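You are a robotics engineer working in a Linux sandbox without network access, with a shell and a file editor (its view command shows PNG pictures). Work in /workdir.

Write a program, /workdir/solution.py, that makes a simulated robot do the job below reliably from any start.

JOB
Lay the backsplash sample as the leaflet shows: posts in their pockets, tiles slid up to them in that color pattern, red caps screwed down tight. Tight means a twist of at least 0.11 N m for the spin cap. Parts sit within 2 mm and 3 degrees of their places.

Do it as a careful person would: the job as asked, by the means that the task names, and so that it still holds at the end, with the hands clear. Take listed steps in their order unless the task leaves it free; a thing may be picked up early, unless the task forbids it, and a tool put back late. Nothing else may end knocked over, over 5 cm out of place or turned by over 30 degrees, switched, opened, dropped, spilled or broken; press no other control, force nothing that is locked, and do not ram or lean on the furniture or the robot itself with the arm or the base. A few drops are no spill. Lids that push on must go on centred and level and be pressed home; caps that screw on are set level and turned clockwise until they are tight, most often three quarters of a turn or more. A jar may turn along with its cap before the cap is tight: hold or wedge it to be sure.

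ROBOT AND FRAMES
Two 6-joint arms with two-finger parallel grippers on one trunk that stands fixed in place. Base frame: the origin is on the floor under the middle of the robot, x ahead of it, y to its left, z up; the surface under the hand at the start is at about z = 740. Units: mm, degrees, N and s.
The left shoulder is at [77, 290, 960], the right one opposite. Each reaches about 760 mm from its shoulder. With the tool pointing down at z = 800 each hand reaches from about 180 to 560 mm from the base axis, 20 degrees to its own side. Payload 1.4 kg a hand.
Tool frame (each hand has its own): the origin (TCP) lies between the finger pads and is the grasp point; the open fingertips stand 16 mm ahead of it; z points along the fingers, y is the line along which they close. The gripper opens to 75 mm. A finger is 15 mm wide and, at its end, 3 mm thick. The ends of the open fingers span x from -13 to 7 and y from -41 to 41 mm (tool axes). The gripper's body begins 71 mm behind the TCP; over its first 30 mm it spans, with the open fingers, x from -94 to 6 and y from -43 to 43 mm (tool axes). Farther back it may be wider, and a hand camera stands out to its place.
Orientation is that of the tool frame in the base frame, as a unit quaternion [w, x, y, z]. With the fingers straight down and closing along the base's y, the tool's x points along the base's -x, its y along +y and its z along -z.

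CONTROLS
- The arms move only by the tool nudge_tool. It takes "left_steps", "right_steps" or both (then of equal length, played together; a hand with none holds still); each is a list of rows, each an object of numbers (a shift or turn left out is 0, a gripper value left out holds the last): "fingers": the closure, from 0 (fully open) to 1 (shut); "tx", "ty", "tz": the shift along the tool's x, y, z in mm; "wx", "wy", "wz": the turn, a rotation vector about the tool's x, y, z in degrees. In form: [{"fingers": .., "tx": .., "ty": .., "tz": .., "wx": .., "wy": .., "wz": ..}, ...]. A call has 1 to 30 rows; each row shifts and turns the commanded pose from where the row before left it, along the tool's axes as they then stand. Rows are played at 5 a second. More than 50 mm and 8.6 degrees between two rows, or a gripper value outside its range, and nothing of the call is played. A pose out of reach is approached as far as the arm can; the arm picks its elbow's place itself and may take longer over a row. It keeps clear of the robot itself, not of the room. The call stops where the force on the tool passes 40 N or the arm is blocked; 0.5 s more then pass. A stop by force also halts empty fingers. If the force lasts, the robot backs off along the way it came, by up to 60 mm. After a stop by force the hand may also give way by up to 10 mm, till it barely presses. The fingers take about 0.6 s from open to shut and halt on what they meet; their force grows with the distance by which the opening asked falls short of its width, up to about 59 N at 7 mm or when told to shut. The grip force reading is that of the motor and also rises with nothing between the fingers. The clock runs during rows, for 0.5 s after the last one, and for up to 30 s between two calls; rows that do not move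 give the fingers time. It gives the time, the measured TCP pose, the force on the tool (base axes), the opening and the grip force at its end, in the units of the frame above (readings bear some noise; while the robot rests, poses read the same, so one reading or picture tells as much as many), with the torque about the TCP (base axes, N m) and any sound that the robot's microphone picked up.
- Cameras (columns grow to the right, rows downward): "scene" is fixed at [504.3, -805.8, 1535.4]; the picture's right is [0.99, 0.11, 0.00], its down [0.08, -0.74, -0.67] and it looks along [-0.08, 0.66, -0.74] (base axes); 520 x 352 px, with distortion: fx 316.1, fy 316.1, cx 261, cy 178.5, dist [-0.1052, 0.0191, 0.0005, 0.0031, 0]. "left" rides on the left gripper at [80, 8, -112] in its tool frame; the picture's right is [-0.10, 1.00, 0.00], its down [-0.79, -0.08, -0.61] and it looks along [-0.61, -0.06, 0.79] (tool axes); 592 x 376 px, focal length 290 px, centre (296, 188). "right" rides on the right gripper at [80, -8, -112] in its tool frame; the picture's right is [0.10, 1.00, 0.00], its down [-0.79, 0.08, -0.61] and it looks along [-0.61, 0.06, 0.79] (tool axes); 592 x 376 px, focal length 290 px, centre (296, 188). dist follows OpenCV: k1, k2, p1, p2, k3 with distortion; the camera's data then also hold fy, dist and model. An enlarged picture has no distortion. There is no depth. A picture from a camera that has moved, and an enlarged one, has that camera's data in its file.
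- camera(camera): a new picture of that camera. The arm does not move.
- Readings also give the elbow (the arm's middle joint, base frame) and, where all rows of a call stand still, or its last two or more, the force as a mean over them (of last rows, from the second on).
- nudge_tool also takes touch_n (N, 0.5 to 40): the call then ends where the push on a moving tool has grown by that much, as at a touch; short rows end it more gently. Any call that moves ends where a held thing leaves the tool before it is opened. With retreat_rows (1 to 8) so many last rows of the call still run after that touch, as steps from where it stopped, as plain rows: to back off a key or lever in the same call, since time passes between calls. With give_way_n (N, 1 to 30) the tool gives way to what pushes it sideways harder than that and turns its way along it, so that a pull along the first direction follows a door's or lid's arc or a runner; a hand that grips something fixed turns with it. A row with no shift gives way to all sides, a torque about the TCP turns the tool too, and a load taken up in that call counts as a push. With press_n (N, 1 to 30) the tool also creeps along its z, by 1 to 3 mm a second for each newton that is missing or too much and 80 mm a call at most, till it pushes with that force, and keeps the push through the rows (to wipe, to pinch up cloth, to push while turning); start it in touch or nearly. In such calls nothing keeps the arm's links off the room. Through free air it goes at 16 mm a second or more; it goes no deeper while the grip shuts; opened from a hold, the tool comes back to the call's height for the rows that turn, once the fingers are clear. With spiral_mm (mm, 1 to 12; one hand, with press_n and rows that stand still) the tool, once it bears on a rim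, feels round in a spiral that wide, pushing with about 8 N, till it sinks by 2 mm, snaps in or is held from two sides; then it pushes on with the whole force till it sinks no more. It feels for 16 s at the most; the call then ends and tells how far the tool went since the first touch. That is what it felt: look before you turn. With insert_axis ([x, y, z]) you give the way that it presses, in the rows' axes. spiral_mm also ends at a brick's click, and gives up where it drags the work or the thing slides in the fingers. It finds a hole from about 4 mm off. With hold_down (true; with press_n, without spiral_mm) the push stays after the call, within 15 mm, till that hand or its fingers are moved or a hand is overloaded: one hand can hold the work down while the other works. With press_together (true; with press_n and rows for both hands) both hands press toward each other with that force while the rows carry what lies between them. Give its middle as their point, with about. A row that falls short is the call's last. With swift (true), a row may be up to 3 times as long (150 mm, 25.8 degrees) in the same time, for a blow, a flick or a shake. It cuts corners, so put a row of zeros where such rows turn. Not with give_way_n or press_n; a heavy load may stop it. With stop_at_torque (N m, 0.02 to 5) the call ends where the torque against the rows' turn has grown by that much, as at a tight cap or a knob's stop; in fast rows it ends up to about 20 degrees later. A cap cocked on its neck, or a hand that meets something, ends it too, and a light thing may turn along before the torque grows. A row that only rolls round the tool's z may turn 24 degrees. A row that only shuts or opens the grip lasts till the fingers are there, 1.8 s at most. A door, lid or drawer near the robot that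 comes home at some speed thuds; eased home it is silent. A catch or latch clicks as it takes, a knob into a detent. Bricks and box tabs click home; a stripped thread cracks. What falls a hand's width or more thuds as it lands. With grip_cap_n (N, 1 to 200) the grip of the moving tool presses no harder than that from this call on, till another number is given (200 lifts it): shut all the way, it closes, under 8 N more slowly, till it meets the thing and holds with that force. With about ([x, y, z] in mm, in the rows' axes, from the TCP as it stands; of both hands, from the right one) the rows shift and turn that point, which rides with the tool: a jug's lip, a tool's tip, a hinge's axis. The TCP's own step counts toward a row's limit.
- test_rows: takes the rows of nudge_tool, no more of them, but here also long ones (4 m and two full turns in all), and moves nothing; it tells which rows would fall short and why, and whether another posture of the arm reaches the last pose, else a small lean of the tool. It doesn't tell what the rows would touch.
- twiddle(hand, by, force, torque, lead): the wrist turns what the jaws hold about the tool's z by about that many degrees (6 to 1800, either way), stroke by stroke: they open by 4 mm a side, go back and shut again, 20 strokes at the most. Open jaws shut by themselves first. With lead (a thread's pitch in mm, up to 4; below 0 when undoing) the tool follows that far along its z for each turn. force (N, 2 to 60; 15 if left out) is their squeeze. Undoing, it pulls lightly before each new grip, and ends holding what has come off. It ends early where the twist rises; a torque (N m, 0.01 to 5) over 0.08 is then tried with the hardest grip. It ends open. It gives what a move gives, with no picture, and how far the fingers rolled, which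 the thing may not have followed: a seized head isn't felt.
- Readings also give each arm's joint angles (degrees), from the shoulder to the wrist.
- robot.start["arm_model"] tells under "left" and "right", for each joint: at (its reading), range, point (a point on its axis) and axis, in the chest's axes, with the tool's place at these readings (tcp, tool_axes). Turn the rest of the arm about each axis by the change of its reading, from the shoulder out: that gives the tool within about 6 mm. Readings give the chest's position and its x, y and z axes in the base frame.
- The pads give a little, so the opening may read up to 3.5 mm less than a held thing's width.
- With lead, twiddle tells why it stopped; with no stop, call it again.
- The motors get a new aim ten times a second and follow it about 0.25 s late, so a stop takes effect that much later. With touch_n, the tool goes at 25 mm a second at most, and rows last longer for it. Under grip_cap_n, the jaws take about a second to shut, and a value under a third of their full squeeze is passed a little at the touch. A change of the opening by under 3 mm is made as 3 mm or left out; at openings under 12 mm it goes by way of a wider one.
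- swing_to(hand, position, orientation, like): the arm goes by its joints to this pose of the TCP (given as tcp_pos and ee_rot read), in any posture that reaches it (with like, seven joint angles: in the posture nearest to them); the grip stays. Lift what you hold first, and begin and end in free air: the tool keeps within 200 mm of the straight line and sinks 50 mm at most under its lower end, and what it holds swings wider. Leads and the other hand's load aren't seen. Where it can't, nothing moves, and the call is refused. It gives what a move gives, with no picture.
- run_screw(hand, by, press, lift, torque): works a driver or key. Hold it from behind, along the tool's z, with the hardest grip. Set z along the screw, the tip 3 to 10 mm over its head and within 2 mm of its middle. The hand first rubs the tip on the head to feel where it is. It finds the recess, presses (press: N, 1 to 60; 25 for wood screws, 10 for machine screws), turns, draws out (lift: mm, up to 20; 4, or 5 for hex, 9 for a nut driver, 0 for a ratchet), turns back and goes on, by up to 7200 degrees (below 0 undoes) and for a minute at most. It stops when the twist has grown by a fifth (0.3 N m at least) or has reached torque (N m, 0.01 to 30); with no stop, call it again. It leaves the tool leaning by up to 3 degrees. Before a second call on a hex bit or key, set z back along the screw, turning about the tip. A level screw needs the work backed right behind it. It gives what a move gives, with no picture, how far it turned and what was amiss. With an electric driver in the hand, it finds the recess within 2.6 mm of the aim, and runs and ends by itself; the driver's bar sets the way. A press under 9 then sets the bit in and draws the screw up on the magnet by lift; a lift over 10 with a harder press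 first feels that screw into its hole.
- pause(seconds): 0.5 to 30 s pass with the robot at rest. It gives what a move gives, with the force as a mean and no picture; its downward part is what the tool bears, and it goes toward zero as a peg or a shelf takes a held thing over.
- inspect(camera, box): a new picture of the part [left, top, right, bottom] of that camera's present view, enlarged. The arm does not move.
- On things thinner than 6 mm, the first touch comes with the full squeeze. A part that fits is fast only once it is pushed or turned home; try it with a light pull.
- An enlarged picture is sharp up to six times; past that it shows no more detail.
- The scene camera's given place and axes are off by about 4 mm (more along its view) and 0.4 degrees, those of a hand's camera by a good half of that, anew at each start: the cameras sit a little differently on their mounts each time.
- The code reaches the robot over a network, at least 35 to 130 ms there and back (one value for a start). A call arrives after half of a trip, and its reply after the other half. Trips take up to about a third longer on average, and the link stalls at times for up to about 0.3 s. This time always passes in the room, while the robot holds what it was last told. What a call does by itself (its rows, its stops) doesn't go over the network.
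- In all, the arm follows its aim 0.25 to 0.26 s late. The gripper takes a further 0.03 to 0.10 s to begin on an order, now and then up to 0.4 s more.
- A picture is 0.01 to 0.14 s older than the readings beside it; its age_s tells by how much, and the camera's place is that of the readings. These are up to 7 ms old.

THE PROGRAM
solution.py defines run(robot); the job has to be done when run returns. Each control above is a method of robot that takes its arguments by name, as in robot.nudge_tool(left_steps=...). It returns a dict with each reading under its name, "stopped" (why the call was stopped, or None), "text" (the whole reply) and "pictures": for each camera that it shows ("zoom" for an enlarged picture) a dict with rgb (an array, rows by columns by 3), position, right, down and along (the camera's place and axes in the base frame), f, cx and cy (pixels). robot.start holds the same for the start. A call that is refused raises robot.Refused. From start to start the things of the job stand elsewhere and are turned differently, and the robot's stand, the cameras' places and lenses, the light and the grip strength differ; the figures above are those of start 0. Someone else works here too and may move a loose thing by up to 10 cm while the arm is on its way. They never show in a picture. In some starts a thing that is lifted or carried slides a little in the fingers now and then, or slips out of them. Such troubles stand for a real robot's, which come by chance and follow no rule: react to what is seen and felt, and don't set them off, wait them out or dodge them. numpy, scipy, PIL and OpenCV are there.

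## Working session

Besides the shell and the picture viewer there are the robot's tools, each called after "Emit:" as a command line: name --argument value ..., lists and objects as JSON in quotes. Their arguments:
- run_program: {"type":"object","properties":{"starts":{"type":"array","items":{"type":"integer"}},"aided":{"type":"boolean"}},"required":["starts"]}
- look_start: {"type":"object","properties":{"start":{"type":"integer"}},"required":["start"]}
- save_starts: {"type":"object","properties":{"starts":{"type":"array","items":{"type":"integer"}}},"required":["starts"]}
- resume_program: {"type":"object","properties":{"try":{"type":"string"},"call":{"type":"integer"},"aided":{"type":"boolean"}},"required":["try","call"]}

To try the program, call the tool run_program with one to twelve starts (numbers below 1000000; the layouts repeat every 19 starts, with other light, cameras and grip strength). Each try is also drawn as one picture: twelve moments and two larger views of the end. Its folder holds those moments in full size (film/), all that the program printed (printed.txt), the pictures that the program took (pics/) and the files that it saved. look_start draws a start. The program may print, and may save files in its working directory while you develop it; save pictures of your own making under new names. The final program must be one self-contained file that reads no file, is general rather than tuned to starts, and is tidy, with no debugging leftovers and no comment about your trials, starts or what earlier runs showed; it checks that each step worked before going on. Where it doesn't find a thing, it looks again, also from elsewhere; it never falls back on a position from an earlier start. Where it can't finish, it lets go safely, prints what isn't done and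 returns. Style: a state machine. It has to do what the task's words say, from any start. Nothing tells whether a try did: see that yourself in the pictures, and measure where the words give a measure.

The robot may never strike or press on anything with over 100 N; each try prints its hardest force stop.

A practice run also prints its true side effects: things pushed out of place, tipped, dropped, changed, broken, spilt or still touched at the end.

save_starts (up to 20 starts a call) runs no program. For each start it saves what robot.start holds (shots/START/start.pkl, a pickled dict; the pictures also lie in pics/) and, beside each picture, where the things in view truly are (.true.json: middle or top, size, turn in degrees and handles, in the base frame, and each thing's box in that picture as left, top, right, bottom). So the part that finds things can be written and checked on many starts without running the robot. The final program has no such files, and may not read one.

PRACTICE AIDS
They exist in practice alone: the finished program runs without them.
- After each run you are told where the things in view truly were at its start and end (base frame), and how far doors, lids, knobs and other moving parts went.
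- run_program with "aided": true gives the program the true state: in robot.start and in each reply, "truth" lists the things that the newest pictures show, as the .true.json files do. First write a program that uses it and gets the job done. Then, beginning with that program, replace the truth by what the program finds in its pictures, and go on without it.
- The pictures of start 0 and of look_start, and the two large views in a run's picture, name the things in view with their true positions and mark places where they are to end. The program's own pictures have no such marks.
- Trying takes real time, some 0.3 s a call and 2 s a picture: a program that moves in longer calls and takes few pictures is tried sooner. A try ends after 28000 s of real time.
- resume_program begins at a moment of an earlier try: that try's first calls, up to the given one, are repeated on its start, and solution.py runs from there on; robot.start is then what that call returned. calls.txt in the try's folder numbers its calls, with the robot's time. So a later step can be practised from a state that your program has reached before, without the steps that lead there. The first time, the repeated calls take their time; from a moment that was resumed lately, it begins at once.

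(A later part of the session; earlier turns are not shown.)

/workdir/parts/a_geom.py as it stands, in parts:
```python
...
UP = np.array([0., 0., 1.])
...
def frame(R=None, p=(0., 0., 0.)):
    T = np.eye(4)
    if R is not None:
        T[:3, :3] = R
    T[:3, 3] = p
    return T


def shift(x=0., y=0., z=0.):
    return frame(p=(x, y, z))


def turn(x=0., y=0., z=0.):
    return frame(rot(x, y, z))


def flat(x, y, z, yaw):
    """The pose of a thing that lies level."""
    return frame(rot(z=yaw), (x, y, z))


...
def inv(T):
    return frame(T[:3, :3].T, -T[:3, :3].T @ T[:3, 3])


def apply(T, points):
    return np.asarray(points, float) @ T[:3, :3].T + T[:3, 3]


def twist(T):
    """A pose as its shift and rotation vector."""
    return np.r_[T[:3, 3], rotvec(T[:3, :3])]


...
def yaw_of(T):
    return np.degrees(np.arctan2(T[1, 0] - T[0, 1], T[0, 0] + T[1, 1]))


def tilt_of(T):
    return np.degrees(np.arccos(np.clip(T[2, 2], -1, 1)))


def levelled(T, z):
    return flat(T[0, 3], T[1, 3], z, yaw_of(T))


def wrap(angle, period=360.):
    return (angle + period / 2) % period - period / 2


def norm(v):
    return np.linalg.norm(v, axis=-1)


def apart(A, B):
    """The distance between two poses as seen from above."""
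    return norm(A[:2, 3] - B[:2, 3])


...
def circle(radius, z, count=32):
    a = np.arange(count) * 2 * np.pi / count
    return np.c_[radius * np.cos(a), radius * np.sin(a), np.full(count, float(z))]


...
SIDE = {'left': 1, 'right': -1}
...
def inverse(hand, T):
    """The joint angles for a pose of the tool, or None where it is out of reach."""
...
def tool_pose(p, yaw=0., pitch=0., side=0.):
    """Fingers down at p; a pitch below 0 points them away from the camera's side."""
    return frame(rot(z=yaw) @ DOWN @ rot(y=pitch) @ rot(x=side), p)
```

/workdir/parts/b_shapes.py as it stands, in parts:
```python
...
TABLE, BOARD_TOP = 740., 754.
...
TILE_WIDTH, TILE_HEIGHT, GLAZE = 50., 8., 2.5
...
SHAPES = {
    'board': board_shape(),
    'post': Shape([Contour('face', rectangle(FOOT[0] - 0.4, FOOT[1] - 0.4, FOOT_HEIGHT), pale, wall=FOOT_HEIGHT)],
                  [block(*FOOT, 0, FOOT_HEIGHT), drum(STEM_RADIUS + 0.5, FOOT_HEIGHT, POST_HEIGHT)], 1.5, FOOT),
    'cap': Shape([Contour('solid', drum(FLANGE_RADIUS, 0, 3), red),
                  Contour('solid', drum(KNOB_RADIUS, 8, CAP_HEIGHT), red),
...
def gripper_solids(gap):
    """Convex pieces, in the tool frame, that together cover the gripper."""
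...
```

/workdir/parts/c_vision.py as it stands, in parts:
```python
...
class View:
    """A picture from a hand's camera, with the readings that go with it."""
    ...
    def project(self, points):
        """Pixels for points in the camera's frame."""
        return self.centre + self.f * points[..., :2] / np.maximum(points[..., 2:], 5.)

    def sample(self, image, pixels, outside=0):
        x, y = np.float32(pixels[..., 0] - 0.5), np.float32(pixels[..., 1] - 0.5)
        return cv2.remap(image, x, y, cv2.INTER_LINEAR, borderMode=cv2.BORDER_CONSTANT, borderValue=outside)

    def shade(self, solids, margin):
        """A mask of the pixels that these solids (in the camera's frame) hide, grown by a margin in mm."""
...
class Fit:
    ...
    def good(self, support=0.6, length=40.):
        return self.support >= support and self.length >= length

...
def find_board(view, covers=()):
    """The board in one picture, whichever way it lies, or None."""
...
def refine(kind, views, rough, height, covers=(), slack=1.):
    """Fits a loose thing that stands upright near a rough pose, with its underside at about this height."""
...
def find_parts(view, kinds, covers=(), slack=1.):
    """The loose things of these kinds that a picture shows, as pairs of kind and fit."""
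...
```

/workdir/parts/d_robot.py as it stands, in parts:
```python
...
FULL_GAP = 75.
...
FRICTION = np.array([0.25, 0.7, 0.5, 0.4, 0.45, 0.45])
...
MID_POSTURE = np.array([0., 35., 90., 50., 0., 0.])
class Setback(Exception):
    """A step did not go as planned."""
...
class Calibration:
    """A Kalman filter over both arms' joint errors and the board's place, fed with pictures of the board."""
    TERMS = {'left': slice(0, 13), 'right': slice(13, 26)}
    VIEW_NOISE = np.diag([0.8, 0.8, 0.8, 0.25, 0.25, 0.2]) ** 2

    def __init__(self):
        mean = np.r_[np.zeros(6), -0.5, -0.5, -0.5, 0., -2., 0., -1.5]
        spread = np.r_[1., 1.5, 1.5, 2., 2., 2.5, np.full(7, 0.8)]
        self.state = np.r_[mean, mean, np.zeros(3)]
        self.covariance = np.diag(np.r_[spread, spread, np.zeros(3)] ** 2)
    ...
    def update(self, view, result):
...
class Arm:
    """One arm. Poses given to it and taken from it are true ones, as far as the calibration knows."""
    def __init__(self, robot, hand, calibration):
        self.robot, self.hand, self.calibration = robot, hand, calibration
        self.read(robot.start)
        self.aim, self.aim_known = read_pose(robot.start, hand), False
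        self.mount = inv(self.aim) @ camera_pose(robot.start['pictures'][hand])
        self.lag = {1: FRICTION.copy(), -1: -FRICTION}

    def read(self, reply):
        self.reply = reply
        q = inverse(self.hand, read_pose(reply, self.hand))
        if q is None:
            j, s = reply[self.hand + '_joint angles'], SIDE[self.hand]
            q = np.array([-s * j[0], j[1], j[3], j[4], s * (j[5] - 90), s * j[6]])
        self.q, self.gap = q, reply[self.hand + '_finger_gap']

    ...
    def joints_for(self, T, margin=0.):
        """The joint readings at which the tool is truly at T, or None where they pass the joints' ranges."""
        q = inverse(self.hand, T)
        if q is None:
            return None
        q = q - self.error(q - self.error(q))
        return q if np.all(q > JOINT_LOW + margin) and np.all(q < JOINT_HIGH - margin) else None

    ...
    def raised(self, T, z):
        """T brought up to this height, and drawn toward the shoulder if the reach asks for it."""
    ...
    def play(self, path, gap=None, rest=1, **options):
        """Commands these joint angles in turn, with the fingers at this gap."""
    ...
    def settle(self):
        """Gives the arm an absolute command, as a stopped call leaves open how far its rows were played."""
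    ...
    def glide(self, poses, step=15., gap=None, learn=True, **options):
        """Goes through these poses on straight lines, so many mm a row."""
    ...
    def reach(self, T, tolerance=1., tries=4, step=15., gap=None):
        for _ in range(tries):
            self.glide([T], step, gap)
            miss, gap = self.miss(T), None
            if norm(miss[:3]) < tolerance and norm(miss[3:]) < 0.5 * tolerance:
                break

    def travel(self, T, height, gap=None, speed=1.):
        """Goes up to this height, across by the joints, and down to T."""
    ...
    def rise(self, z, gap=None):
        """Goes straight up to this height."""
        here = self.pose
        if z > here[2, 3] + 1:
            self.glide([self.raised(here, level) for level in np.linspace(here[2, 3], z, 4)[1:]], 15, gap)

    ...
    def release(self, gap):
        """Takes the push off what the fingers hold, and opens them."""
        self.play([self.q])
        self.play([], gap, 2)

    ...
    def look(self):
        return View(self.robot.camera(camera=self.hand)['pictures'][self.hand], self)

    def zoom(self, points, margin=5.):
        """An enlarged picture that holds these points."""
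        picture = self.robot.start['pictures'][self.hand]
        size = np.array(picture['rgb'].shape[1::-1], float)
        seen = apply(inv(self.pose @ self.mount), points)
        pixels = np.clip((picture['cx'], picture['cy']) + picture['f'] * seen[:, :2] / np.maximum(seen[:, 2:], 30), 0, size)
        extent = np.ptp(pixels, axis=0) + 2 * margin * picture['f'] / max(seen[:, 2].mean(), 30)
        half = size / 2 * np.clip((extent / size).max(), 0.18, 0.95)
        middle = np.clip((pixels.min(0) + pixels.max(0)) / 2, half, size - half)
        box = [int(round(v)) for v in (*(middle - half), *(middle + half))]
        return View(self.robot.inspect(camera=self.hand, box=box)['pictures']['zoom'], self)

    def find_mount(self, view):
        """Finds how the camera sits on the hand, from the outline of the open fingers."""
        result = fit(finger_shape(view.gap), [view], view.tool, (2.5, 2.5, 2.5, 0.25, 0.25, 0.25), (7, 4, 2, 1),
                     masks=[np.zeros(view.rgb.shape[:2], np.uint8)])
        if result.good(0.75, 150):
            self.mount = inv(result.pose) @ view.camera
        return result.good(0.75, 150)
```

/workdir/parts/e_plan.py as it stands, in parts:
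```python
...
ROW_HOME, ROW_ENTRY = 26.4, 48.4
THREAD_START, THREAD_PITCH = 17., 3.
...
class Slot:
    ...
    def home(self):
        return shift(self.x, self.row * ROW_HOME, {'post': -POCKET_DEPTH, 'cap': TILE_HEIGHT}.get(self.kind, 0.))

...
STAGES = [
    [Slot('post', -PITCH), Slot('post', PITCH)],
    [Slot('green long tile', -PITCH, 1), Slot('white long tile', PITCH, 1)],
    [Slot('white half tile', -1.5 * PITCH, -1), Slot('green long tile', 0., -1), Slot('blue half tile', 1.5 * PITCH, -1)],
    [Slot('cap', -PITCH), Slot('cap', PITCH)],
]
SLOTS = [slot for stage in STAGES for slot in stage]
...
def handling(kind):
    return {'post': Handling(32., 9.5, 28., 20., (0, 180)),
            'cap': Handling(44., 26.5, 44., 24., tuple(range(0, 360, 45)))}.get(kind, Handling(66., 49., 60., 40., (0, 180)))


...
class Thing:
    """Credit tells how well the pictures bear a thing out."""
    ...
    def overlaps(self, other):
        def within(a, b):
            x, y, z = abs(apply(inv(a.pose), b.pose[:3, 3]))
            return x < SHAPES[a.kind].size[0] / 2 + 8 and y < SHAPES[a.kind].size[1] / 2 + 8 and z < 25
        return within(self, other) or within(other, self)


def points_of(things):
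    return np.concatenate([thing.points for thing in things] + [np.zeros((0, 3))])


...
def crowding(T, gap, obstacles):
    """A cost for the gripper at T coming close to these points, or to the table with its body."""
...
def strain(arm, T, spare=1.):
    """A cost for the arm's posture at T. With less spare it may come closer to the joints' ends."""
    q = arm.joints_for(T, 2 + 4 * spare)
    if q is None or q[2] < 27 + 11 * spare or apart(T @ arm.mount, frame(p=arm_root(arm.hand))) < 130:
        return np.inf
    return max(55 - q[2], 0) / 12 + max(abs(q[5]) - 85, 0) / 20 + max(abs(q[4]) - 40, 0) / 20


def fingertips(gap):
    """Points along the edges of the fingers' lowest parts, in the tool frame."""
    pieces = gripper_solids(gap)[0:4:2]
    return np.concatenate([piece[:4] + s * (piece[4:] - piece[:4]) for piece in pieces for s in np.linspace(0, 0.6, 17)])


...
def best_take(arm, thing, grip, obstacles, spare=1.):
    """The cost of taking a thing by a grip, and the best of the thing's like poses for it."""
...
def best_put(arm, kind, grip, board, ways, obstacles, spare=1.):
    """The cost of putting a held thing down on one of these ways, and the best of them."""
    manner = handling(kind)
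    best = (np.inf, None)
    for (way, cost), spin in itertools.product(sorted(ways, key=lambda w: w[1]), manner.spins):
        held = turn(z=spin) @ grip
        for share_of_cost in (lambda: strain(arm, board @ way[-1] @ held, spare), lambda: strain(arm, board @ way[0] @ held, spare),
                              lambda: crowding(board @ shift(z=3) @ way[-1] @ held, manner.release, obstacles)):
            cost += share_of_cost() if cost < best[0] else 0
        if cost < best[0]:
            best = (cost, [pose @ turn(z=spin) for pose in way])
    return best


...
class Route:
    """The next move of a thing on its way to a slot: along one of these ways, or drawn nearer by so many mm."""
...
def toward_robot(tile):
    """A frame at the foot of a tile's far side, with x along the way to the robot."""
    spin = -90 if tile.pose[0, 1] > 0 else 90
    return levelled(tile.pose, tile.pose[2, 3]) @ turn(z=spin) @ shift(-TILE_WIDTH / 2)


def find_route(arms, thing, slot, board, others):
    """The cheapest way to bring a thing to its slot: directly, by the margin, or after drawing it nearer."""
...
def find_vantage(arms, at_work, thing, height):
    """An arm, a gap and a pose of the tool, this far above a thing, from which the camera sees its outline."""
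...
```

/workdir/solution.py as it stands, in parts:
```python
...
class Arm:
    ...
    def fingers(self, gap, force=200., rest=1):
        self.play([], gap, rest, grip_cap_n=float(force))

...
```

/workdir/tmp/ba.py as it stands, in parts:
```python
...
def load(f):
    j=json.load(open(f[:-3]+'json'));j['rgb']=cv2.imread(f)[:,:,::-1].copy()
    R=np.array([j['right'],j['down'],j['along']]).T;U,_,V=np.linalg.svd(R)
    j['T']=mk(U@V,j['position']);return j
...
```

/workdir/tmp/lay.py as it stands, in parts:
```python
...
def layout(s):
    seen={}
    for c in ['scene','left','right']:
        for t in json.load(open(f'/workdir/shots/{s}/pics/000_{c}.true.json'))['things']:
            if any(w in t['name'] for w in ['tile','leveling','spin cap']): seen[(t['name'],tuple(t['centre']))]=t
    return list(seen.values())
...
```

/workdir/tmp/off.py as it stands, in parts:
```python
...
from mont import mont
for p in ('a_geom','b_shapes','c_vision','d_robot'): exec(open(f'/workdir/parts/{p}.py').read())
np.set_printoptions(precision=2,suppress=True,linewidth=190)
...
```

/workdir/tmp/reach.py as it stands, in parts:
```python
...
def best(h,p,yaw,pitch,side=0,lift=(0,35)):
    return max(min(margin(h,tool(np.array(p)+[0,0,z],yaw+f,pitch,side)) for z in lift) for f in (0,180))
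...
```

```bash
cd /workdir && python3 - <<'EOF'
p='parts/e_plan.py';s=open(p).read()
s=s.replace('''    for (way, cost), spin in itertools.product(sorted(ways, key=lambda w: w[1]), manner.spins):
        held = turn(z=spin) @ grip
        for share_of_cost in (lambda: strain(arm, board @ way[-1] @ held, spare), lambda: strain(arm, board @ way[0] @ held, spare),
                              lambda: crowding(board @ shift(z=3) @ way[-1] @ held, manner.release, obstacles)):
            cost += share_of_cost() if cost < best[0] else 0
        if cost < best[0]:
''','''    for (way, cost), spin in itertools.product(sorted(ways, key=lambda w: w[1]), manner.spins):
        hovering, resting = (board @ pose @ turn(z=spin) @ grip for pose in (way[0], way[-1]))
        if cost < best[0]:
            cost += max(strain(arm, hovering, spare), strain(arm, resting, spare))
        if cost < best[0]:
            cost += crowding(shift(z=3) @ resting, manner.release, obstacles)
        if cost < best[0]:
''')
open(p,'w').write(s)
p='parts/d_robot.py';s=open(p).read()
s=s.replace('''        self.lag = {1: FRICTION.copy(), -1: -FRICTION}
''','''        self.lag = {1: FRICTION.copy(), -1: -FRICTION}
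        self.first_view = View(robot.start['pictures'][hand], self)
        self.mount_known, self.blind = False, {}
''')
s=s.replace('''        picture = self.robot.start['pictures'][self.hand]
        size = np.array(picture['rgb'].shape[1::-1], float)
        seen = apply(inv(self.pose @ self.mount), points)
        pixels = np.clip((picture['cx'], picture['cy']) + picture['f'] * seen[:, :2] / np.maximum(seen[:, 2:], 30), 0, size)
        extent = np.ptp(pixels, axis=0) + 2 * margin * picture['f'] / max(seen[:, 2].mean(), 30)
''','''        size = np.array(self.first_view.rgb.shape[1::-1], float)
        seen = apply(inv(self.pose @ self.mount), points)
        pixels = np.clip(self.first_view.project(seen), 0, size)
        extent = np.ptp(pixels, axis=0) + 2 * margin * self.first_view.f / max(seen[:, 2].mean(), 30)
''')
s=s.replace('''    def find_mount(self, view):''','''    def in_sight(self, T, gap, points):
        """Which of these points the camera would see with the tool at T."""
        view = self.first_view
        if gap not in self.blind:
            self.blind[gap] = view.shade([apply(inv(self.mount), solid) for solid in gripper_solids(gap)], 3.)
        return view.sample(self.blind[gap], view.project(apply(inv(T @ self.mount), points))[None], 255)[0] == 0

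    def find_mount(self, view):''')
s=s.replace('''            self.mount = inv(result.pose) @ view.camera
        return result.good(0.75, 150)
''','''            self.mount, self.mount_known = inv(result.pose) @ view.camera, True
''')
open(p,'w').write(s)
EOF
cat > parts/f_job.py <<'EOF'


# ---------------------------------------------------------------- the job

CRUISE, LOOKOUT = 836., 960.
VIEWPOINTS = [
    ('left', 290, 40, 0, 10), ('left', 260, 220, 0, 12), ('left', 260, 400, 0, 12),
    ('right', 260, -540, 0, 12), ('right', 260, -360, 0, 12), ('right', 290, -170, 0, 10),
    ('right', 430, -150, 0, -3), ('right', 430, -450, 0, -3), ('right', 330, -430, -70, 8), ('right', 350, -250, 70, 8),
    ('left', 350, 200, -70, 8), ('left', 420, 100, 0, -3), ('left', 430, 300, 0, -3), ('left', 330, 300, 70, 8),
]
FIRST_ROUND = 6
PATIENCE = 16
TIGHT = 0.22


class State(Enum):
    SURVEY = auto()
    PLAN = auto()
    APPROACH = auto()
    DRAW_NEARER = auto()
    GRASP = auto()
    PUT = auto()
    CHECK = auto()
    SLIDE = auto()
    SCREW = auto()
    RECOVER = auto()
    FINISH = auto()


class Job:
    """The state machine: each state is the method of its name, and gives the next one."""

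    def __init__(self, robot):
        self.robot, self.calibration = robot, Calibration()
        self.arms = [Arm(robot, hand, self.calibration) for hand in SIDE]
        self.arm, self.parked = self.arms[0], {self.arms[1]}
        self.sightings, self.placed, self.done = [], {}, set()
        self.route, self.held, self.grip, self.focus = None, None, None, None
        self.tries = 0

    def run(self):
        state = State.SURVEY
        while state:
            try:
                state = getattr(self, state.name.lower())()
            except (Setback, self.robot.Refused) as trouble:
                print(f'Setback in {state.name}: {trouble}.')
                self.tries += 1
                state = State.RECOVER if self.tries < PATIENCE else State.FINISH

    # -- what is known

    @property
    def board(self):
        return self.calibration.board

    def on_board(self, but=None):
        return [Thing(slot.kind, self.board @ pose) for slot, pose in self.placed.items() if slot != but]

    def loose(self):
        """The sightings that are believed: the best borne out, as many as are needed, and none inside another."""
        room = Counter(slot.kind for slot in SLOTS if slot not in self.placed)
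        kept = []
        for thing in sorted(self.sightings, key=lambda t: -t.credit):
            if room[thing.kind] > 0 and not any(thing.overlaps(other) for other in kept):
                kept.append(thing)
                room[thing.kind] -= 1
        return kept

    def others(self, thing=None):
        return [other for other in self.loose() if other is not thing] + self.on_board()

    def open_slots(self):
        stage = next((stage for stage in STAGES if not self.done.issuperset(stage)), [])
        return [slot for slot in stage if slot not in self.done]

    def missing(self):
        return Counter(slot.kind for slot in self.open_slots() if slot not in self.placed) \
            - Counter(thing.kind for thing in self.loose())

    def forget(self, thing):
        self.sightings = [other for other in self.sightings if not other.overlaps(thing)]

    # -- looking

    def note(self, view, within=np.inf):
        """Notes the loose things that a picture shows, and gives those sightings."""
        fresh = []
        for kind, result in find_parts(view, {slot.kind for slot in SLOTS if slot not in self.placed}, slack=1.5):
            thing = Thing(kind, result.pose, result.support ** 4 * result.length)
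            hidden = any(thing.overlaps(other) and result.pose[2, 3] < other.pose[2, 3] + 5 for other in self.on_board())
            if result.support < 0.8 or hidden or apart(result.pose, view.camera) > within:
                continue
            known = next((t for t in self.sightings if t.kind == kind and apart(t.pose, thing.pose) < 28), None)
            if known is None:
                self.sightings.append(thing)
            else:
                known.pose = thing.pose if within < np.inf or thing.credit > known.credit / 2 else known.pose
                known.credit += thing.credit
            fresh.append(known or thing)
        return fresh

    def track(self, thing, spread, covers=()):
        """Measures a thing in an enlarged picture. Gives its pose, or None where it isn't as expected."""
        view = self.arm.zoom(thing.corners, 7.)
        solids = [solid for other in covers for solid in other.solids]
        for reaches in ((4, 2.5, 1.5, 1), (8, 6, 4, 2.5, 1.5, 1)):
            result = fit(SHAPES[thing.kind], [view], thing.pose, spread, reaches, solids)
            if result.good(0.65, 0.4 * sum(SHAPES[thing.kind].size)):
                return result.pose
        return None

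    def locate_board(self, also=()):
        """The board's pose as the hand at work sees it from where it is."""
        view = self.arm.look()
        masks = [view.hidden([solid for thing in self.others() + list(also) for solid in thing.solids])]
        result = fit(SHAPES['board'], [view], self.board, (6, 6, 6, 2, 2, 2), (8, 4, 2, 1), masks=masks)
        if result.good(0.7, 200):
            self.calibration.update(view, result)
        elif 0 < result.support < 0.4:
            self.calibration.knows_board = False
            raise Setback('the board is not where it was')
        return fit(SHAPES['board'], [view], self.board, (3, 3, 3, 0.7, 0.7, 0.5), (3, 1.5, 1), masks=masks).pose

    def measure(self, slot, expected):
        """Looks at the thing in a slot. Gives its pose on the board, or None where it isn't there."""
        thing = Thing(slot.kind, self.board @ expected)
        self.placed[slot] = expected
        arm, gap, T = find_vantage(self.arms, self.arm, thing, 62.)
        self.use(arm).travel(T, T[2, 3], gap)
        board = self.locate_board()
        tall = [other for other in self.on_board(but=slot) if other.kind in ('post', 'cap') and slot.row]
        pose = self.track(Thing(slot.kind, board @ expected), (3, 5, 2, 3, 3, 3), tall)
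        return None if pose is None else inv(board) @ pose

    # -- moving

    def use(self, arm):
        """Takes this arm for the work, with the other one out of its way."""
        for other in self.arms:
            if other is not arm:
                self.park(other)
        self.arm = arm
        self.parked.discard(arm)
        return arm

    def park(self, arm):
        if arm not in self.parked:
            self.arm, side = arm, SIDE[arm.hand]
            arm.travel(tool_pose((270, 460 * side, LOOKOUT - 20), 20 * side), 880.)
            self.parked.add(arm)

    def shove(self, face, length, obstacles, relocate):
        """Pushes a tile's face with the fingertips. relocate gives the face as it is seen from just above it."""
        arm, gap, touch = find_shove(self.arms, self.arm, face, length, obstacles)
        touch = inv(face) @ touch
        self.use(arm).travel(arm.raised(face @ shift(-10) @ touch, (face @ touch)[2, 3] + 20), CRUISE - 15, gap)
        face = relocate()
        arm.reach(face @ shift(-10, 0, 12) @ touch, 1.5, 2)
        arm.reach(face @ shift(-10, 0, 0.5) @ touch, 1., 3, 8)
        arm.glide([face @ shift(length) @ touch], 6, learn=False)
        arm.glide([face @ shift(length - 16, 0, 3) @ touch], 8, learn=False)
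        arm.rise(arm.pose[2, 3] + 35)

    # -- the states

    def survey(self):
        """Looks over the table until the board and the things that are needed next are known."""
        first = not self.sightings and not self.placed
        viewpoints = list(VIEWPOINTS)
        if self.focus is not None:
            x, y = self.focus[:2, 3]
            viewpoints.sort(key=lambda v: np.hypot(v[1] + 100 - x, v[2] - y))
        views = []
        for number, (hand, x, y, yaw, pitch) in enumerate(viewpoints, 1):
            arm = self.use(next(arm for arm in self.arms if arm.hand == hand))
            if not arm.mount_known:
                arm.find_mount(arm.first_view)
            arm.settle()
            arm.travel(tool_pose((x, y, LOOKOUT), yaw, pitch), 900., 0. if arm.mount_known else FULL_GAP)
            views.append(arm.look())
            if not arm.mount_known:
                arm.find_mount(views[-1])
            if first or not self.calibration.knows_board:
                result = find_board(views[-1])
                if result:
                    self.calibration.update(views[-1], result)
            if number >= FIRST_ROUND or not first:
                while views:
                    self.note(views.pop())
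                if self.calibration.knows_board and not self.missing():
                    return State.PLAN
        print('Not found:', ', '.join(self.missing()) if self.calibration.knows_board else 'the board')
        return State.FINISH

    def plan(self):
        """Chooses the next slot in the leaflet's order, the thing for it, and the way there."""
        slots = self.open_slots()
        self.tries += 1
        if not slots or self.tries > PATIENCE:
            return State.FINISH
        if self.missing() or not self.calibration.knows_board:
            return State.SURVEY
        for slot in slots:
            if slot in self.placed:
                self.route = Route(0., None, slot)
                return State.CHECK
        things = sorted(self.loose(), key=lambda thing: thing.pose[0, 3])
        if slots[0].row:
            pairings = [[(next(thing for thing in things if thing.kind == slot.kind), slot) for slot in slots]]
        else:
            alike = [thing for thing in things if thing.kind == slots[0].kind]
            pairings = [list(zip(order, slots)) for order in itertools.permutations(alike)]
        plans = [[find_route(self.arms, thing, slot, self.board, self.others(thing)) for thing, slot in pairing]
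                 for pairing in pairings]
        routes = [route for route in min(plans, key=lambda plan: sum(min(route.cost, 99) for route in plan))
                  if route.cost < np.inf]
        if not routes:
            for route in plans[0]:
                self.forget(route.thing)
            raise Setback(f'there is no way to bring a {slots[0].kind} to its place')
        self.route = min(routes, key=lambda route: (apart(route.thing.pose, self.board) > 220, route.thing.pose[0, 3]))
        return State.APPROACH

    def approach(self):
        """Goes over the chosen thing and sees whether it is still there."""
        route, thing = self.route, self.route.thing
        if route.draw:
            arm, gap, T = find_vantage(self.arms, self.arm, thing, CRUISE - thing.pose[2, 3])
        else:
            arm, gap = route.arm, handling(thing.kind).opening
            T = arm.raised(best_take(arm, thing, route.grip, points_of(self.others(thing)))[1] @ route.grip, CRUISE)
        self.use(arm).travel(T, CRUISE, gap)
        before, view = thing.pose, arm.look()
        if thing not in self.note(view, 280.):
            result = refine(thing.kind, [view], before, before[2, 3], slack=1.5)
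            if not result.good(0.75, 0.5 * sum(SHAPES[thing.kind].size)):
                print(f'No {thing.kind} is where it was seen.')
                self.sightings.remove(thing)
                self.focus = before
                return State.PLAN
            thing.pose = result.pose
        turned = 0. if thing.kind == 'cap' else abs(wrap(yaw_of(thing.pose) - yaw_of(before), 180))
        if apart(thing.pose, before) > 22 or turned > 12:
            return State.PLAN
        if thing.kind == 'cap':
            thing.pose = thing.pose @ turn(z=yaw_of(before) - yaw_of(thing.pose))
        return State.DRAW_NEARER if route.draw else State.GRASP

    def draw_nearer(self):
        """Slides a tile that is out of reach along its rails toward the robot."""
        tile, length = self.route.thing, self.route.draw

        def relocate():
            pose = self.track(tile, (5, 5, 4, 1.5, 1.5, 4))
            if pose is None:
                raise Setback(f'the {tile.kind} is not where it was seen')
            tile.pose = pose
            return toward_robot(tile)

        self.shove(toward_robot(tile), length + 3, points_of(self.others(tile)), relocate)
        self.forget(tile)
        self.sightings.append(Thing(tile.kind, shift(*toward_robot(tile)[:3, 0] * length) @ tile.pose, tile.credit))
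        return State.PLAN

    def grasp(self):
        arm, thing, grip = self.arm, self.route.thing, self.route.grip
        manner = handling(thing.kind)
        cost, thing.pose = best_take(arm, thing, grip, points_of(self.others(thing)), 0.2)
        if cost == np.inf:
            return State.PLAN
        spread = (5, 5, 4, 1.5, 1.5, 4) if thing.kind.endswith('tile') else (5, 5, 4, 3, 3, 6)
        for _ in range(3):
            before = thing.pose
            arm.reach(arm.raised(before @ grip, (before @ grip)[2, 3] + 24), 1.5, 2)
            pose = self.track(thing, spread)
            if pose is None:
                raise Setback(f'the {thing.kind} is not where it was seen')
            thing.pose = pose if thing.kind.endswith('tile') or tilt_of(pose) > 6 else levelled(pose, pose[2, 3])
            if apart(pose, before) < 5:
                break
        arm.reach(thing.pose @ grip, 1., 4, 10)
        arm.grip(manner.force)
        if abs(arm.gap - manner.width) > 4:
            raise Setback(f'the fingers closed to {arm.gap} mm on the {thing.kind}')
        self.held, self.grip = thing, inv(thing.pose) @ arm.pose
        self.forget(thing)
        return State.PUT

    def in_hand(self):
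        """Measures how the held thing sits between the fingers."""
        arm, thing = self.arm, self.held
        thing.pose = arm.pose @ inv(self.grip)
        pose = self.track(thing, (4, 4, 4, 4, 4, 4)) if abs(arm.gap - handling(thing.kind).width) < 5 else None
        if pose is None:
            raise Setback(f'the {thing.kind} is not in the hand as it was taken')
        thing.pose, self.grip = pose, inv(pose) @ arm.pose

    def put(self):
        """Carries the held thing to its slot, or to the board's margin, and lets it go there."""
        arm, thing, route = self.arm, self.held, self.route
        obstacles = points_of([other for other in self.others() if thing.kind != 'cap' or other.kind != 'post'])
        way = best_put(arm, thing.kind, self.grip, self.board, route.ways, obstacles, 0.4)[1]
        if way is None:
            raise Setback(f'the {thing.kind} cannot be put down in this grip')
        hover = self.board @ way[0] @ self.grip
        arm.travel(arm.raised(hover, hover[2, 3] + 22), CRUISE)
        for attempt in range(5):
            self.in_hand()
            board = self.locate_board([thing])
            miss = twist(inv(board @ way[0]) @ thing.pose)
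            if attempt and norm(miss[:2]) < 1.5 and abs(miss[2]) < 2.5 and norm(miss[3:]) < 1.5:
                break
            arm.reach(board @ way[0] @ self.grip, 0.8, 4, 10)
        for pose in way[1:]:
            arm.glide([board @ pose @ self.grip], 4, learn=False)
        if thing.kind == 'cap' and not route.aside:
            self.feel_for_stem(board @ way[-1])
        rest = arm.pose @ inv(self.grip)
        arm.release(handling(thing.kind).release)
        self.held = None
        if route.aside:
            self.sightings.append(Thing(thing.kind, levelled(rest, BOARD_TOP), thing.credit))
        else:
            slot = route.slot
            self.placed[slot] = shift(slot.x, slot.row * ROW_ENTRY, THREAD_START * (slot.kind == 'cap')) if slot.kind != 'post' \
                else slot.home
        arm.rise(arm.pose[2, 3] + 30)
        return State.PLAN if route.aside else State.CHECK

    def feel_for_stem(self, pressed):
        """Circles with a cap that has landed on the stem's tip, until it slides down."""
        arm = self.arm
        for radius in (3., 5., 7., None):
            if (arm.pose @ inv(self.grip))[2, 3] < pressed[2, 3] + 15:
                return
            if radius:
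                arm.glide([pressed @ shift(*point) @ self.grip for point in circle(radius, 8, 10)] + [pressed @ self.grip],
                          6, learn=False)
        raise Setback('the cap does not go over the stem')

    def check(self):
        """Sees whether the thing that was let go sits in its slot; if not, it counts as loose again."""
        slot = self.route.slot
        expected = self.placed[slot]
        pose = self.measure(slot, expected)
        if pose is not None:
            dx, dy, dz = pose[:3, 3] - slot.home[:3, 3]
            yaw, tilt = abs(wrap(yaw_of(pose), 180)), tilt_of(pose)
            self.placed[slot] = pose
            if slot.kind == 'cap' and np.hypot(dx, dy) < 5 and dz < 14:
                return State.SCREW
            if slot.kind == 'post' and max(abs(dx), abs(dy)) < 2.5 and dz < 2.2 and tilt < 4 and yaw < 4:
                return self.tick(slot)
            if slot.row and abs(dx) < 2 and yaw < 3 and dz < 2:
                return self.tick(slot) if abs(dy) < 1.3 else State.SLIDE
            self.sightings.append(Thing(slot.kind, self.board @ pose, 1e4))
        del self.placed[slot]
        self.focus = self.board @ expected
        print(f'The {slot} does not sit as it should.')
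        return State.PLAN

    def tick(self, slot):
        print(f'The {slot} is in place.')
        self.done.add(slot)
        self.tries = 0
        return State.PLAN

    def slide(self):
        """Pushes a tile along its lane up to the posts."""
        slot = self.route.slot
        y = self.placed[slot][1, 3]
        face = flat(slot.x, y + slot.row * TILE_WIDTH / 2, 0, -90 * slot.row)
        self.tries += 1
        if self.tries > PATIENCE:
            return State.FINISH
        obstacles = points_of(self.loose() + self.on_board(but=slot))
        self.shove(self.board @ face, abs(y) - ROW_HOME + 10, obstacles, lambda: self.locate_board() @ face)
        self.placed[slot] = slot.home
        return State.CHECK

    def screw(self):
        """Turns a cap down stroke by stroke until the twist shows that it is tight."""
        slot = self.route.slot
        manner, height = handling('cap'), self.placed[slot][2, 3]
        arm, grip, first, last = find_strokes(self.arms, self.arm, flat(*apply(self.board, slot.home[:3, 3] + 5 * UP), 0))
        self.use(arm).travel(flat(*apply(self.board, (slot.x, 0, height + 24)), first) @ grip, CRUISE, manner.opening)
        pose = self.track(Thing('cap', self.locate_board() @ self.placed[slot]), (3, 3, 2, 2, 2, 3))
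        if pose is None:
            raise Setback('the cap is not on its post')
        x, y, top = pose[:3, 3]
        to_go = (height - TILE_HEIGHT) / THREAD_PITCH * 360
        turned, free = 0., []

        def at(yaw, press=0.):
            return flat(x, y, top - min(turned, to_go) / 360 * THREAD_PITCH - press, yaw) @ grip

        def arc(start, end, press=0.):
            return [at(yaw, press) for yaw in np.linspace(start, end, int(np.ceil(abs(end - start) / 7.5)) + 1)[1:]]

        while turned < to_go + 720:
            arm.reach(at(first), 1.5, 3, 10)
            arm.grip(manner.force)
            if abs(arm.gap - manner.width) > 3:
                raise Setback(f'the fingers closed to {arm.gap} mm on the cap')
            yaw, tight = first, False
            while yaw > last and not tight:
                step = min(yaw - last, 60 if turned + 60 < to_go - 300 else 15)
                arm.glide(arc(yaw, yaw - step, 4.), 24, learn=False)
                yaw, turned = yaw - step, turned + step
                moment = arm.reply[arm.hand + '_moment'][2]
                tight = moment > TIGHT + (np.median(free) if free else 0.1)
                free.append(moment)
            arm.release(manner.opening)
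            if tight:
                break
            arm.glide(arc(last, first), 24)
        arm.rise(arm.pose[2, 3] + 30)
        pose = self.measure(slot, slot.home)
        if tight and pose is not None and pose[2, 3] < TILE_HEIGHT + 2:
            return self.tick(slot)
        raise Setback('the cap is not down tight')

    def recover(self):
        """Frees the hand, finds out what it still holds, and takes the work up again."""
        arm = self.arm
        arm.play([], rest=3)
        if self.held and abs(arm.gap - handling(self.held.kind).width) > 5:
            print(f'The {self.held.kind} has left the hand.')
            self.held, self.focus = None, arm.pose
        if not self.held and arm.gap > 4:
            arm.release(min(arm.gap + 10, FULL_GAP))
        arm.rise(CRUISE)
        arm.settle()
        return State.PUT if self.held else State.PLAN

    def finish(self):
        """Lets go of what is held, clears the hands and tells what is not done."""
        try:
            for arm in (self.arm, *self.arms):
                self.park(arm)
        except (Setback, self.robot.Refused) as trouble:
            print(f'The hands may not be clear: {trouble}.')
        left = [str(slot) for slot in SLOTS if slot not in self.done]
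        print('Not done: ' + ', '.join(left) + '.' if left else 'The sample is laid and both caps are tight.')


def run(robot):
    Job(robot).run()
EOF
cat > parts/z_dev.py <<'EOF'


# ---- development harness
import pickle, os, sys, time, traceback, copy
np.set_printoptions(precision=1, suppress=True, linewidth=200)
LOGF = []
class Spy:
    def __init__(s, robot):
        s.robot = robot; s.start = robot.start; s.Refused = robot.Refused; s.log = []; s.t = robot.start.get('t', 0); s.n = 0
    def __getattr__(s, name):
        if name.startswith('__'): raise AttributeError(name)
        def f(**k):
            s.n += 1
            r = getattr(s.robot, name)(**k); s.t = r.get('t', s.t)
            s.log.append(dict(n=s.n, name=name, args=k, r={a: b for a, b in r.items() if a != 'pictures'}))
            extra = {a: b for a, b in r.items() if not a.startswith(('left', 'right', 'chest')) and a not in ('t', 'text', 'pictures', 'truth', 'stopped')}
            if extra or r.get('stopped'): say('!!', name, extra, r.get('stopped'))
            return r
        return f
    def __reduce__(s): return (get_spy, ())
def get_spy(): return SPY
FITS = []
_fit = fit
def fit(shape, views, guess, spread, reaches=(6, 3, 1.5, 1), covers=(), masks=None):
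    r = _fit(shape, views, guess, spread, reaches, covers, masks)
    kind = [k for k, v in SHAPES.items() if v is shape]
    FITS.append(dict(kind=kind[0] if kind else None, guess=guess, spread=spread, reaches=reaches, covers=list(covers), res=r.__dict__,
                     views=[dict(n=v.n, hand=v.arm.hand, q=v.q, gap=v.gap, tool=v.tool, mount=v.arm.mount.copy(), f=v.f) for v in views]))
    return r
_view_init = View.__init__
def _vi(self, picture, arm):
    _view_init(self, picture, arm); self.n = SPY.n
    cv2.imwrite('v%03d.png' % self.n if self.n else 'v000%s.png' % arm.hand, np.asarray(picture['rgb'])[:, :, ::-1])
    VIEWS[self.n] = dict(f=self.f, centre=self.centre, hand=arm.hand, q=self.q, gap=self.gap, tool=self.tool, mount=arm.mount.copy())
View.__init__ = _vi
VIEWS = {}; MOVES = []; SNAPS = {}
_glide = Arm.glide
def _gl(self, poses, *a, **k):
    q0 = self.q; _glide(self, poses, *a, **k)
    MOVES.append(dict(n=SPY.n, hand=self.hand, q0=q0, q=self.q, goal=self.joints_for(poses[-1]), cmd=inverse(self.hand, self.aim), miss=self.miss(poses[-1]), learn=k.get('learn', True)))
Arm.glide = _gl
def say(*a): LOGF.append(' '.join(['[%d %.0fs]' % (SPY.n, SPY.t)] + ['%.2f' % x if isinstance(x, float) else str(x) for x in a]))
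_print = print
def print(*a):
    say('>>', *a)
    if 'is in place' not in str(a[0]): _print('[%d]' % SPY.n, *a)
def lastfit(): r = FITS[-1]['res']; return 's%.2f l%.0f' % (r['support'], r['length'])
def wrapm(name, after=None, before=None):
    old = getattr(Job, name)
    def f(self, *a, **k):
        if before: before(self, *a)
        r = old(self, *a, **k)
        if after: after(self, r, *a)
        return r
    setattr(Job, name, f)
def dumps(job):
    def enc(o):
        if isinstance(o, Arm): return ('Arm', o.hand)
        if isinstance(o, (Thing, Route, Slot)): return (type(o).__name__, id(o), {k: enc(v) for k, v in o.__dict__.items()})
        if isinstance(o, (list, set)): return (type(o).__name__, [enc(x) for x in o])
        if isinstance(o, dict): return ('dict', [(enc(k), enc(v)) for k, v in o.items()])
        return ('raw', copy.deepcopy(o))
    return dict(job={k: enc(v) for k, v in job.__dict__.items() if k not in ('robot', 'calibration', 'arms')}, cal=copy.deepcopy(job.calibration.__dict__),
                arms=[copy.deepcopy({k: v for k, v in a.__dict__.items() if k not in ('robot', 'calibration', 'first_view', 'blind')}) for a in job.arms],
                pic=[(a.first_view.f, a.first_view.centre) for a in job.arms])
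def loads(S, robot):
    job = Job.__new__(Job); job.robot = robot; job.calibration = Calibration(); job.calibration.__dict__.update(S['cal']); job.arms = []; seen = {}
    for d, (f, c) in zip(S['arms'], S['pic']):
        a = Arm.__new__(Arm); a.__dict__.update(d); a.robot, a.calibration, a.blind = robot, job.calibration, {}
        a.first_view = View(dict(rgb=np.zeros((376, 592, 3), np.uint8), f=f, cx=c[0], cy=c[1]), a); job.arms.append(a)
    def dec(e):
        if e[0] == 'Arm': return [a for a in job.arms if a.hand == e[1]][0]
        if e[0] in ('Thing', 'Route', 'Slot'):
            if e[1] not in seen: seen[e[1]] = globals()[e[0]](**{k: dec(v) for k, v in e[2].items()})
            return seen[e[1]]
        if e[0] in ('list', 'set'): return {'list': list, 'set': set}[e[0]](dec(x) for x in e[1])
        if e[0] == 'dict': return {dec(k): dec(v) for k, v in e[1]}
        return e[1]
    job.__dict__.update({k: dec(v) for k, v in S['job'].items()})
    return job
for st in State:
    def bef(self, st=st):
        SNAPS.setdefault(SPY.n, (st.name, dumps(self)))
        if st is not State.PLAN: say(st.name, self.arm.hand)
    wrapm(st.name.lower(), before=bef)
def descr(job, r):
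    ro = job.route
    if r is State.APPROACH:
        g = ro.grip
        say('route', ro.slot, 'from', ro.thing.pose[:3, 3], 'cost', float(ro.cost), 'draw %d' % ro.draw if ro.draw else '%s grip %s pitch %.0f %s' % (ro.arm.hand, g[:3, 3], np.degrees(np.arcsin(g[2, 0])), 'ASIDE' * ro.aside))
wrapm('plan', descr)
wrapm('survey', lambda j, r: say('board', j.board[:2, 3], yaw_of(j.board), [(t.kind[:7], *np.int32(t.pose[:3, 3]).tolist(), int(t.credit)) for t in j.loose()], 'rest', [(t.kind[:7], *np.int32(t.pose[:2, 3]).tolist(), int(t.credit)) for t in j.sightings if t not in j.loose()]))
wrapm('track', lambda j, r, t, *a: say(' track', t.kind[:7], None if r is None else twist(inv(t.pose) @ r), lastfit()))
wrapm('locate_board', lambda j, r, *a: say(' board', twist(inv(j.board) @ r), lastfit()))
wrapm('measure', lambda j, r, slot, e: say(' MEASURE', slot, None if r is None else twist(inv(slot.home) @ r)))
_fs = find_shove
def find_shove(*a):
    r = _fs(*a); say(' shove', r[0].hand, r[1], 'tilt', 180 - tilt_of(r[2])); return r
_fk = find_strokes
def find_strokes(*a):
    r = _fk(*a); say(' strokes', r[0].hand, 'tilt', 180 - tilt_of(r[1]), r[2], r[3]); return r
def dump():
    pickle.dump(dict(log=SPY.log, fits=FITS, views=VIEWS, moves=MOVES), open('log.pkl', 'wb')); pickle.dump(SNAPS, open('snaps.pkl', 'wb'))
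    open('log.txt', 'w').write('\n'.join(LOGF) + '\n')
def run(robot):
    global SPY
    SPY = Spy(robot)
    try:
        if robot.start.get('t', 0) > 0.5:
            name, n = open('/workdir/tmp/resume.txt').read().split(); SPY.n = int(n)
            st, S = pickle.load(open(f'/workdir/runs/{name}/snaps.pkl', 'rb'))[int(n)]
            job = loads(S, SPY); first = [getattr(job, st.lower())]; survey = job.survey
            job.survey = lambda: (first.pop() if first else survey)()
            if st == 'SURVEY': job.survey = survey
            job.run()
        else: Job(SPY).run()
    except Exception: say(traceback.format_exc()); traceback.print_exc(file=sys.stdout)
    finally: dump()
EOF
cat > build.sh <<'EOF'
#!/bin/bash
# ./build.sh [final]
cd /workdir; cat parts/a_geom.py parts/b_shapes.py parts/c_vision.py parts/d_robot.py parts/e_plan.py parts/f_job.py > solution.py
if [ "$1" != final ]; then cat parts/z_dev.py "$@" >> solution.py; fi
python3 -m py_compile solution.py
EOF
sed -i "s/for p in ('a_geom','b_shapes','c_vision','d_robot')/for p in ('a_geom','b_shapes','c_vision','d_robot','e_plan','f_job')/" tmp/off.py
sed -i "s/if k not in ('robot', 'calibration', 'arms')}/if k not in ('robot', 'calibration', 'arms', 'survey')}/" parts/z_dev.py
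./build.sh
cat > tmp/t12.py <<'EOF'
from off import *
from lay import layout
import time
def mkarms():
    cal=Calibration();cal.state[:]=0;arms=[]
    for h in SIDE:
        a=Arm.__new__(Arm);a.hand=h;a.calibration=cal;a.mount=frame(np.array([[-.1*SIDE[h],1,0],[-.79,-.08*SIDE[h],-.61],[-.61,-.06*SIDE[h],.79]]).T,(80,8*SIDE[h],-112));a.blind={};a.q=MID_POSTURE;a.gap=75
        a.first_view=View(dict(rgb=np.zeros((376,592,3)),f=290,cx=296,cy=188),a);arms.append(a)
    return cal,arms
def sim(s):
    cal,arms=mkarms();T=layout(s);b=[t for t in T if 'backer' in t['name']][0]
    cal.state[26:]=*b['centre'][:2],b['yaw'];cal.knows_board=True
    j=Job.__new__(Job);j.calibration=cal;j.arms=arms;j.arm=arms[0];j.placed={};j.done=set();j.tries=0;j.sightings=[]
    for t in T:
        k={'leveling post':'post','spin cap':'cap'}.get(t['name'],t['name'])
        if k in SHAPES: j.sightings.append(Thing(k,flat(*t['centre'][:2],t['centre'][2]-t['size'][2]/2,t['yaw']),100))
    if s==3: j.sightings.append(Thing('post',flat(215,150,743,30),100))
    out=[];t0=time.time()
    while True:
        try: st=j.plan()
        except Setback as e: out.append(str(e));break
        if st is not State.APPROACH: out.append(st.name);break
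        r=j.route;k=r.thing.kind;nm=k[0]+(k.split()[1][0] if ' ' in k else '')
        if r.draw:
            a,g,t=find_shove(arms,j.arm,toward_robot(r.thing),r.draw+3,points_of(j.others(r.thing)));find_vantage(arms,a,r.thing,82)
            out.append('%s:draw%d(%d,g%d)'%(nm,r.draw,180-tilt_of(t),g));r.thing.pose=shift(*toward_robot(r.thing)[:3,0]*r.draw)@r.thing.pose;continue
        j.arm=r.arm;c,way=best_put(r.arm,k,r.grip,j.board,r.ways,points_of([o for o in j.others(r.thing) if k!='cap' or o.kind!='post']),.4)
        d='%s:%s%.0f p%.0f'%(nm,r.arm.hand[0].upper(),r.cost,np.degrees(np.arcsin(r.grip[2,0])))+(' l%.0f'%tilt_of(way[-1]) if tilt_of(way[-1])>1 else '')
        if r.aside: r.thing.pose=j.board@shift(z=3)@way[-1];d+=' ASIDE'
        else:
            j.forget(r.thing);sl=r.slot
            if sl.row:
                a,g,t=find_shove(arms,j.arm,j.board@flat(sl.x,sl.row*73.4,0,-90*sl.row),32,points_of(j.others()));d+=' s%s%.0f%s'%('' if a is j.arm else '*',180-tilt_of(t),'g' if g else '')
            if k=='cap':
                a,g,f,l=find_strokes(arms,j.arm,flat(*apply(j.board,(sl.x,0,13)),0));d+=' t%s%.0f/%d'%('' if a is j.arm else '*',180-tilt_of(g),f-l)
            find_vantage(arms,j.arm,Thing(k,j.board@sl.home),62)
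            j.placed[sl]=sl.home;j.done.add(sl);j.tries=0
        out.append(d)
    print(s,'%.0fs'%(time.time()-t0),' | '.join(out))
if __name__=='__main__':
    for s in map(int,sys.argv[1:]) if len(sys.argv)>1 else range(19): sim(s)
EOF
cd tmp; python3 t12.py
```

```text
0 4s p:L0 p0 | p:R0 p0 | gl:L1 p0 s0g | wl:L6 p0 ASIDE | wl:R1 p0 s0 | bh:R0 p0 s0 | wh:R0 p0 s0 | gl:R0 p0 s0 | c:R0 p0 t0/180 | c:L0 p0 t0/180 | FINISH
1 4s p:L0 p0 | p:R0 p0 | gl:L1 p-10 s16 | wl:L6 p0 ASIDE | wl:R1 p0 s0 | bh:R0 p0 s0 | wh:R0 p0 s0 | gl:R1 p-18 s0 | c:L0 p0 t0/180 | c:R0 p0 t0/180 | FINISH
2 6s p:L0 p0 | p:R0 p0 | gl:L2 p-10 s20 | wl:draw65(24,g0) | wl:L1 p0 s0 | bh:R9 p-18 l12 s*0 | wh:R1 p0 s16 | gl:draw45(24,g0) | gl:R2 p9 s24 | c:L0 p0 t0/180 | c:R0 p0 t0/180 | FINISH
3 3s p:R0 p0 | p:R0 p0 | gl:L2 p-18 s*0 | wl:L1 p0 s0 | bh:R0 p0 s0 | wh:R0 p0 s0 | gl:R0 p0 s0 | c:L0 p0 t0/180 | c:R0 p0 t0/180 | FINISH
4 7s p:L2 p-25 | p:R0 p0 | gl:L8 p-18 l9 s35 | wl:draw65(24,g0) | wl:L12 p0 ASIDE | wl:R7 p0 l9 s24 | bh:R0 p0 s0 | wh:R1 p-18 s16 | gl:draw65(24,g0) | gl:R0 p0 s0 | c:R1 p0 t10/180 | c:L2 p-25 t*25/120 | FINISH
5 2s p:R0 p0 | p:L2 p-18 | gl:R4 p-18 s0 | wl:L1 p-10 s16 | bh:R0 p0 s0 | wh:R0 p0 s0 | gl:R0 p0 s0 | c:R1 p0 t0/180 | c:R0 p0 t0/180 | FINISH
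6 2s p:L0 p0 | p:R0 p0 | gl:L1 p0 s0 | wl:L2 p-10 s*0 | bh:R0 p0 s0 | wh:R1 p-10 s12 | gl:R0 p0 s0 | c:L0 p0 t0/180 | c:R0 p0 t0/180 | FINISH
7 7s p:R0 p0 | p:L6 p0 ASIDE | p:R0 p0 | gl:L8 p0 ASIDE | gl:R2 p-18 s33 | wl:L8 p-10 ASIDE | wl:R1 p0 s8 | bh:R0 p0 s0 | wh:R1 p-10 s8 | gl:R3 p24 s0 | c:R1 p0 t10/180 | c:L6 p0 ASIDE | c:R0 p0 t0/180 | FINISHTraceback (most recent call last):
  File "/workdir/tmp/t12.py", line 41, in <module>
    for s in map(int,sys.argv[1:]) if len(sys.argv)>1 else range(19): sim(s)
                                                                      ~~~^^^
  File "/workdir/tmp/t12.py", line 25, in sim
    a,g,t=find_shove(arms,j.arm,toward_robot(r.thing),r.draw+3,points_of(j.others(r.thing)));find_vantage(arms,a,r.thing,82)
                                                                                             ~~~~~~~~~~~~^^^^^^^^^^^^^^^^^^^
  File "<string>", line 314, in find_vantage
off.Setback: neither hand can look at the green long tile
```

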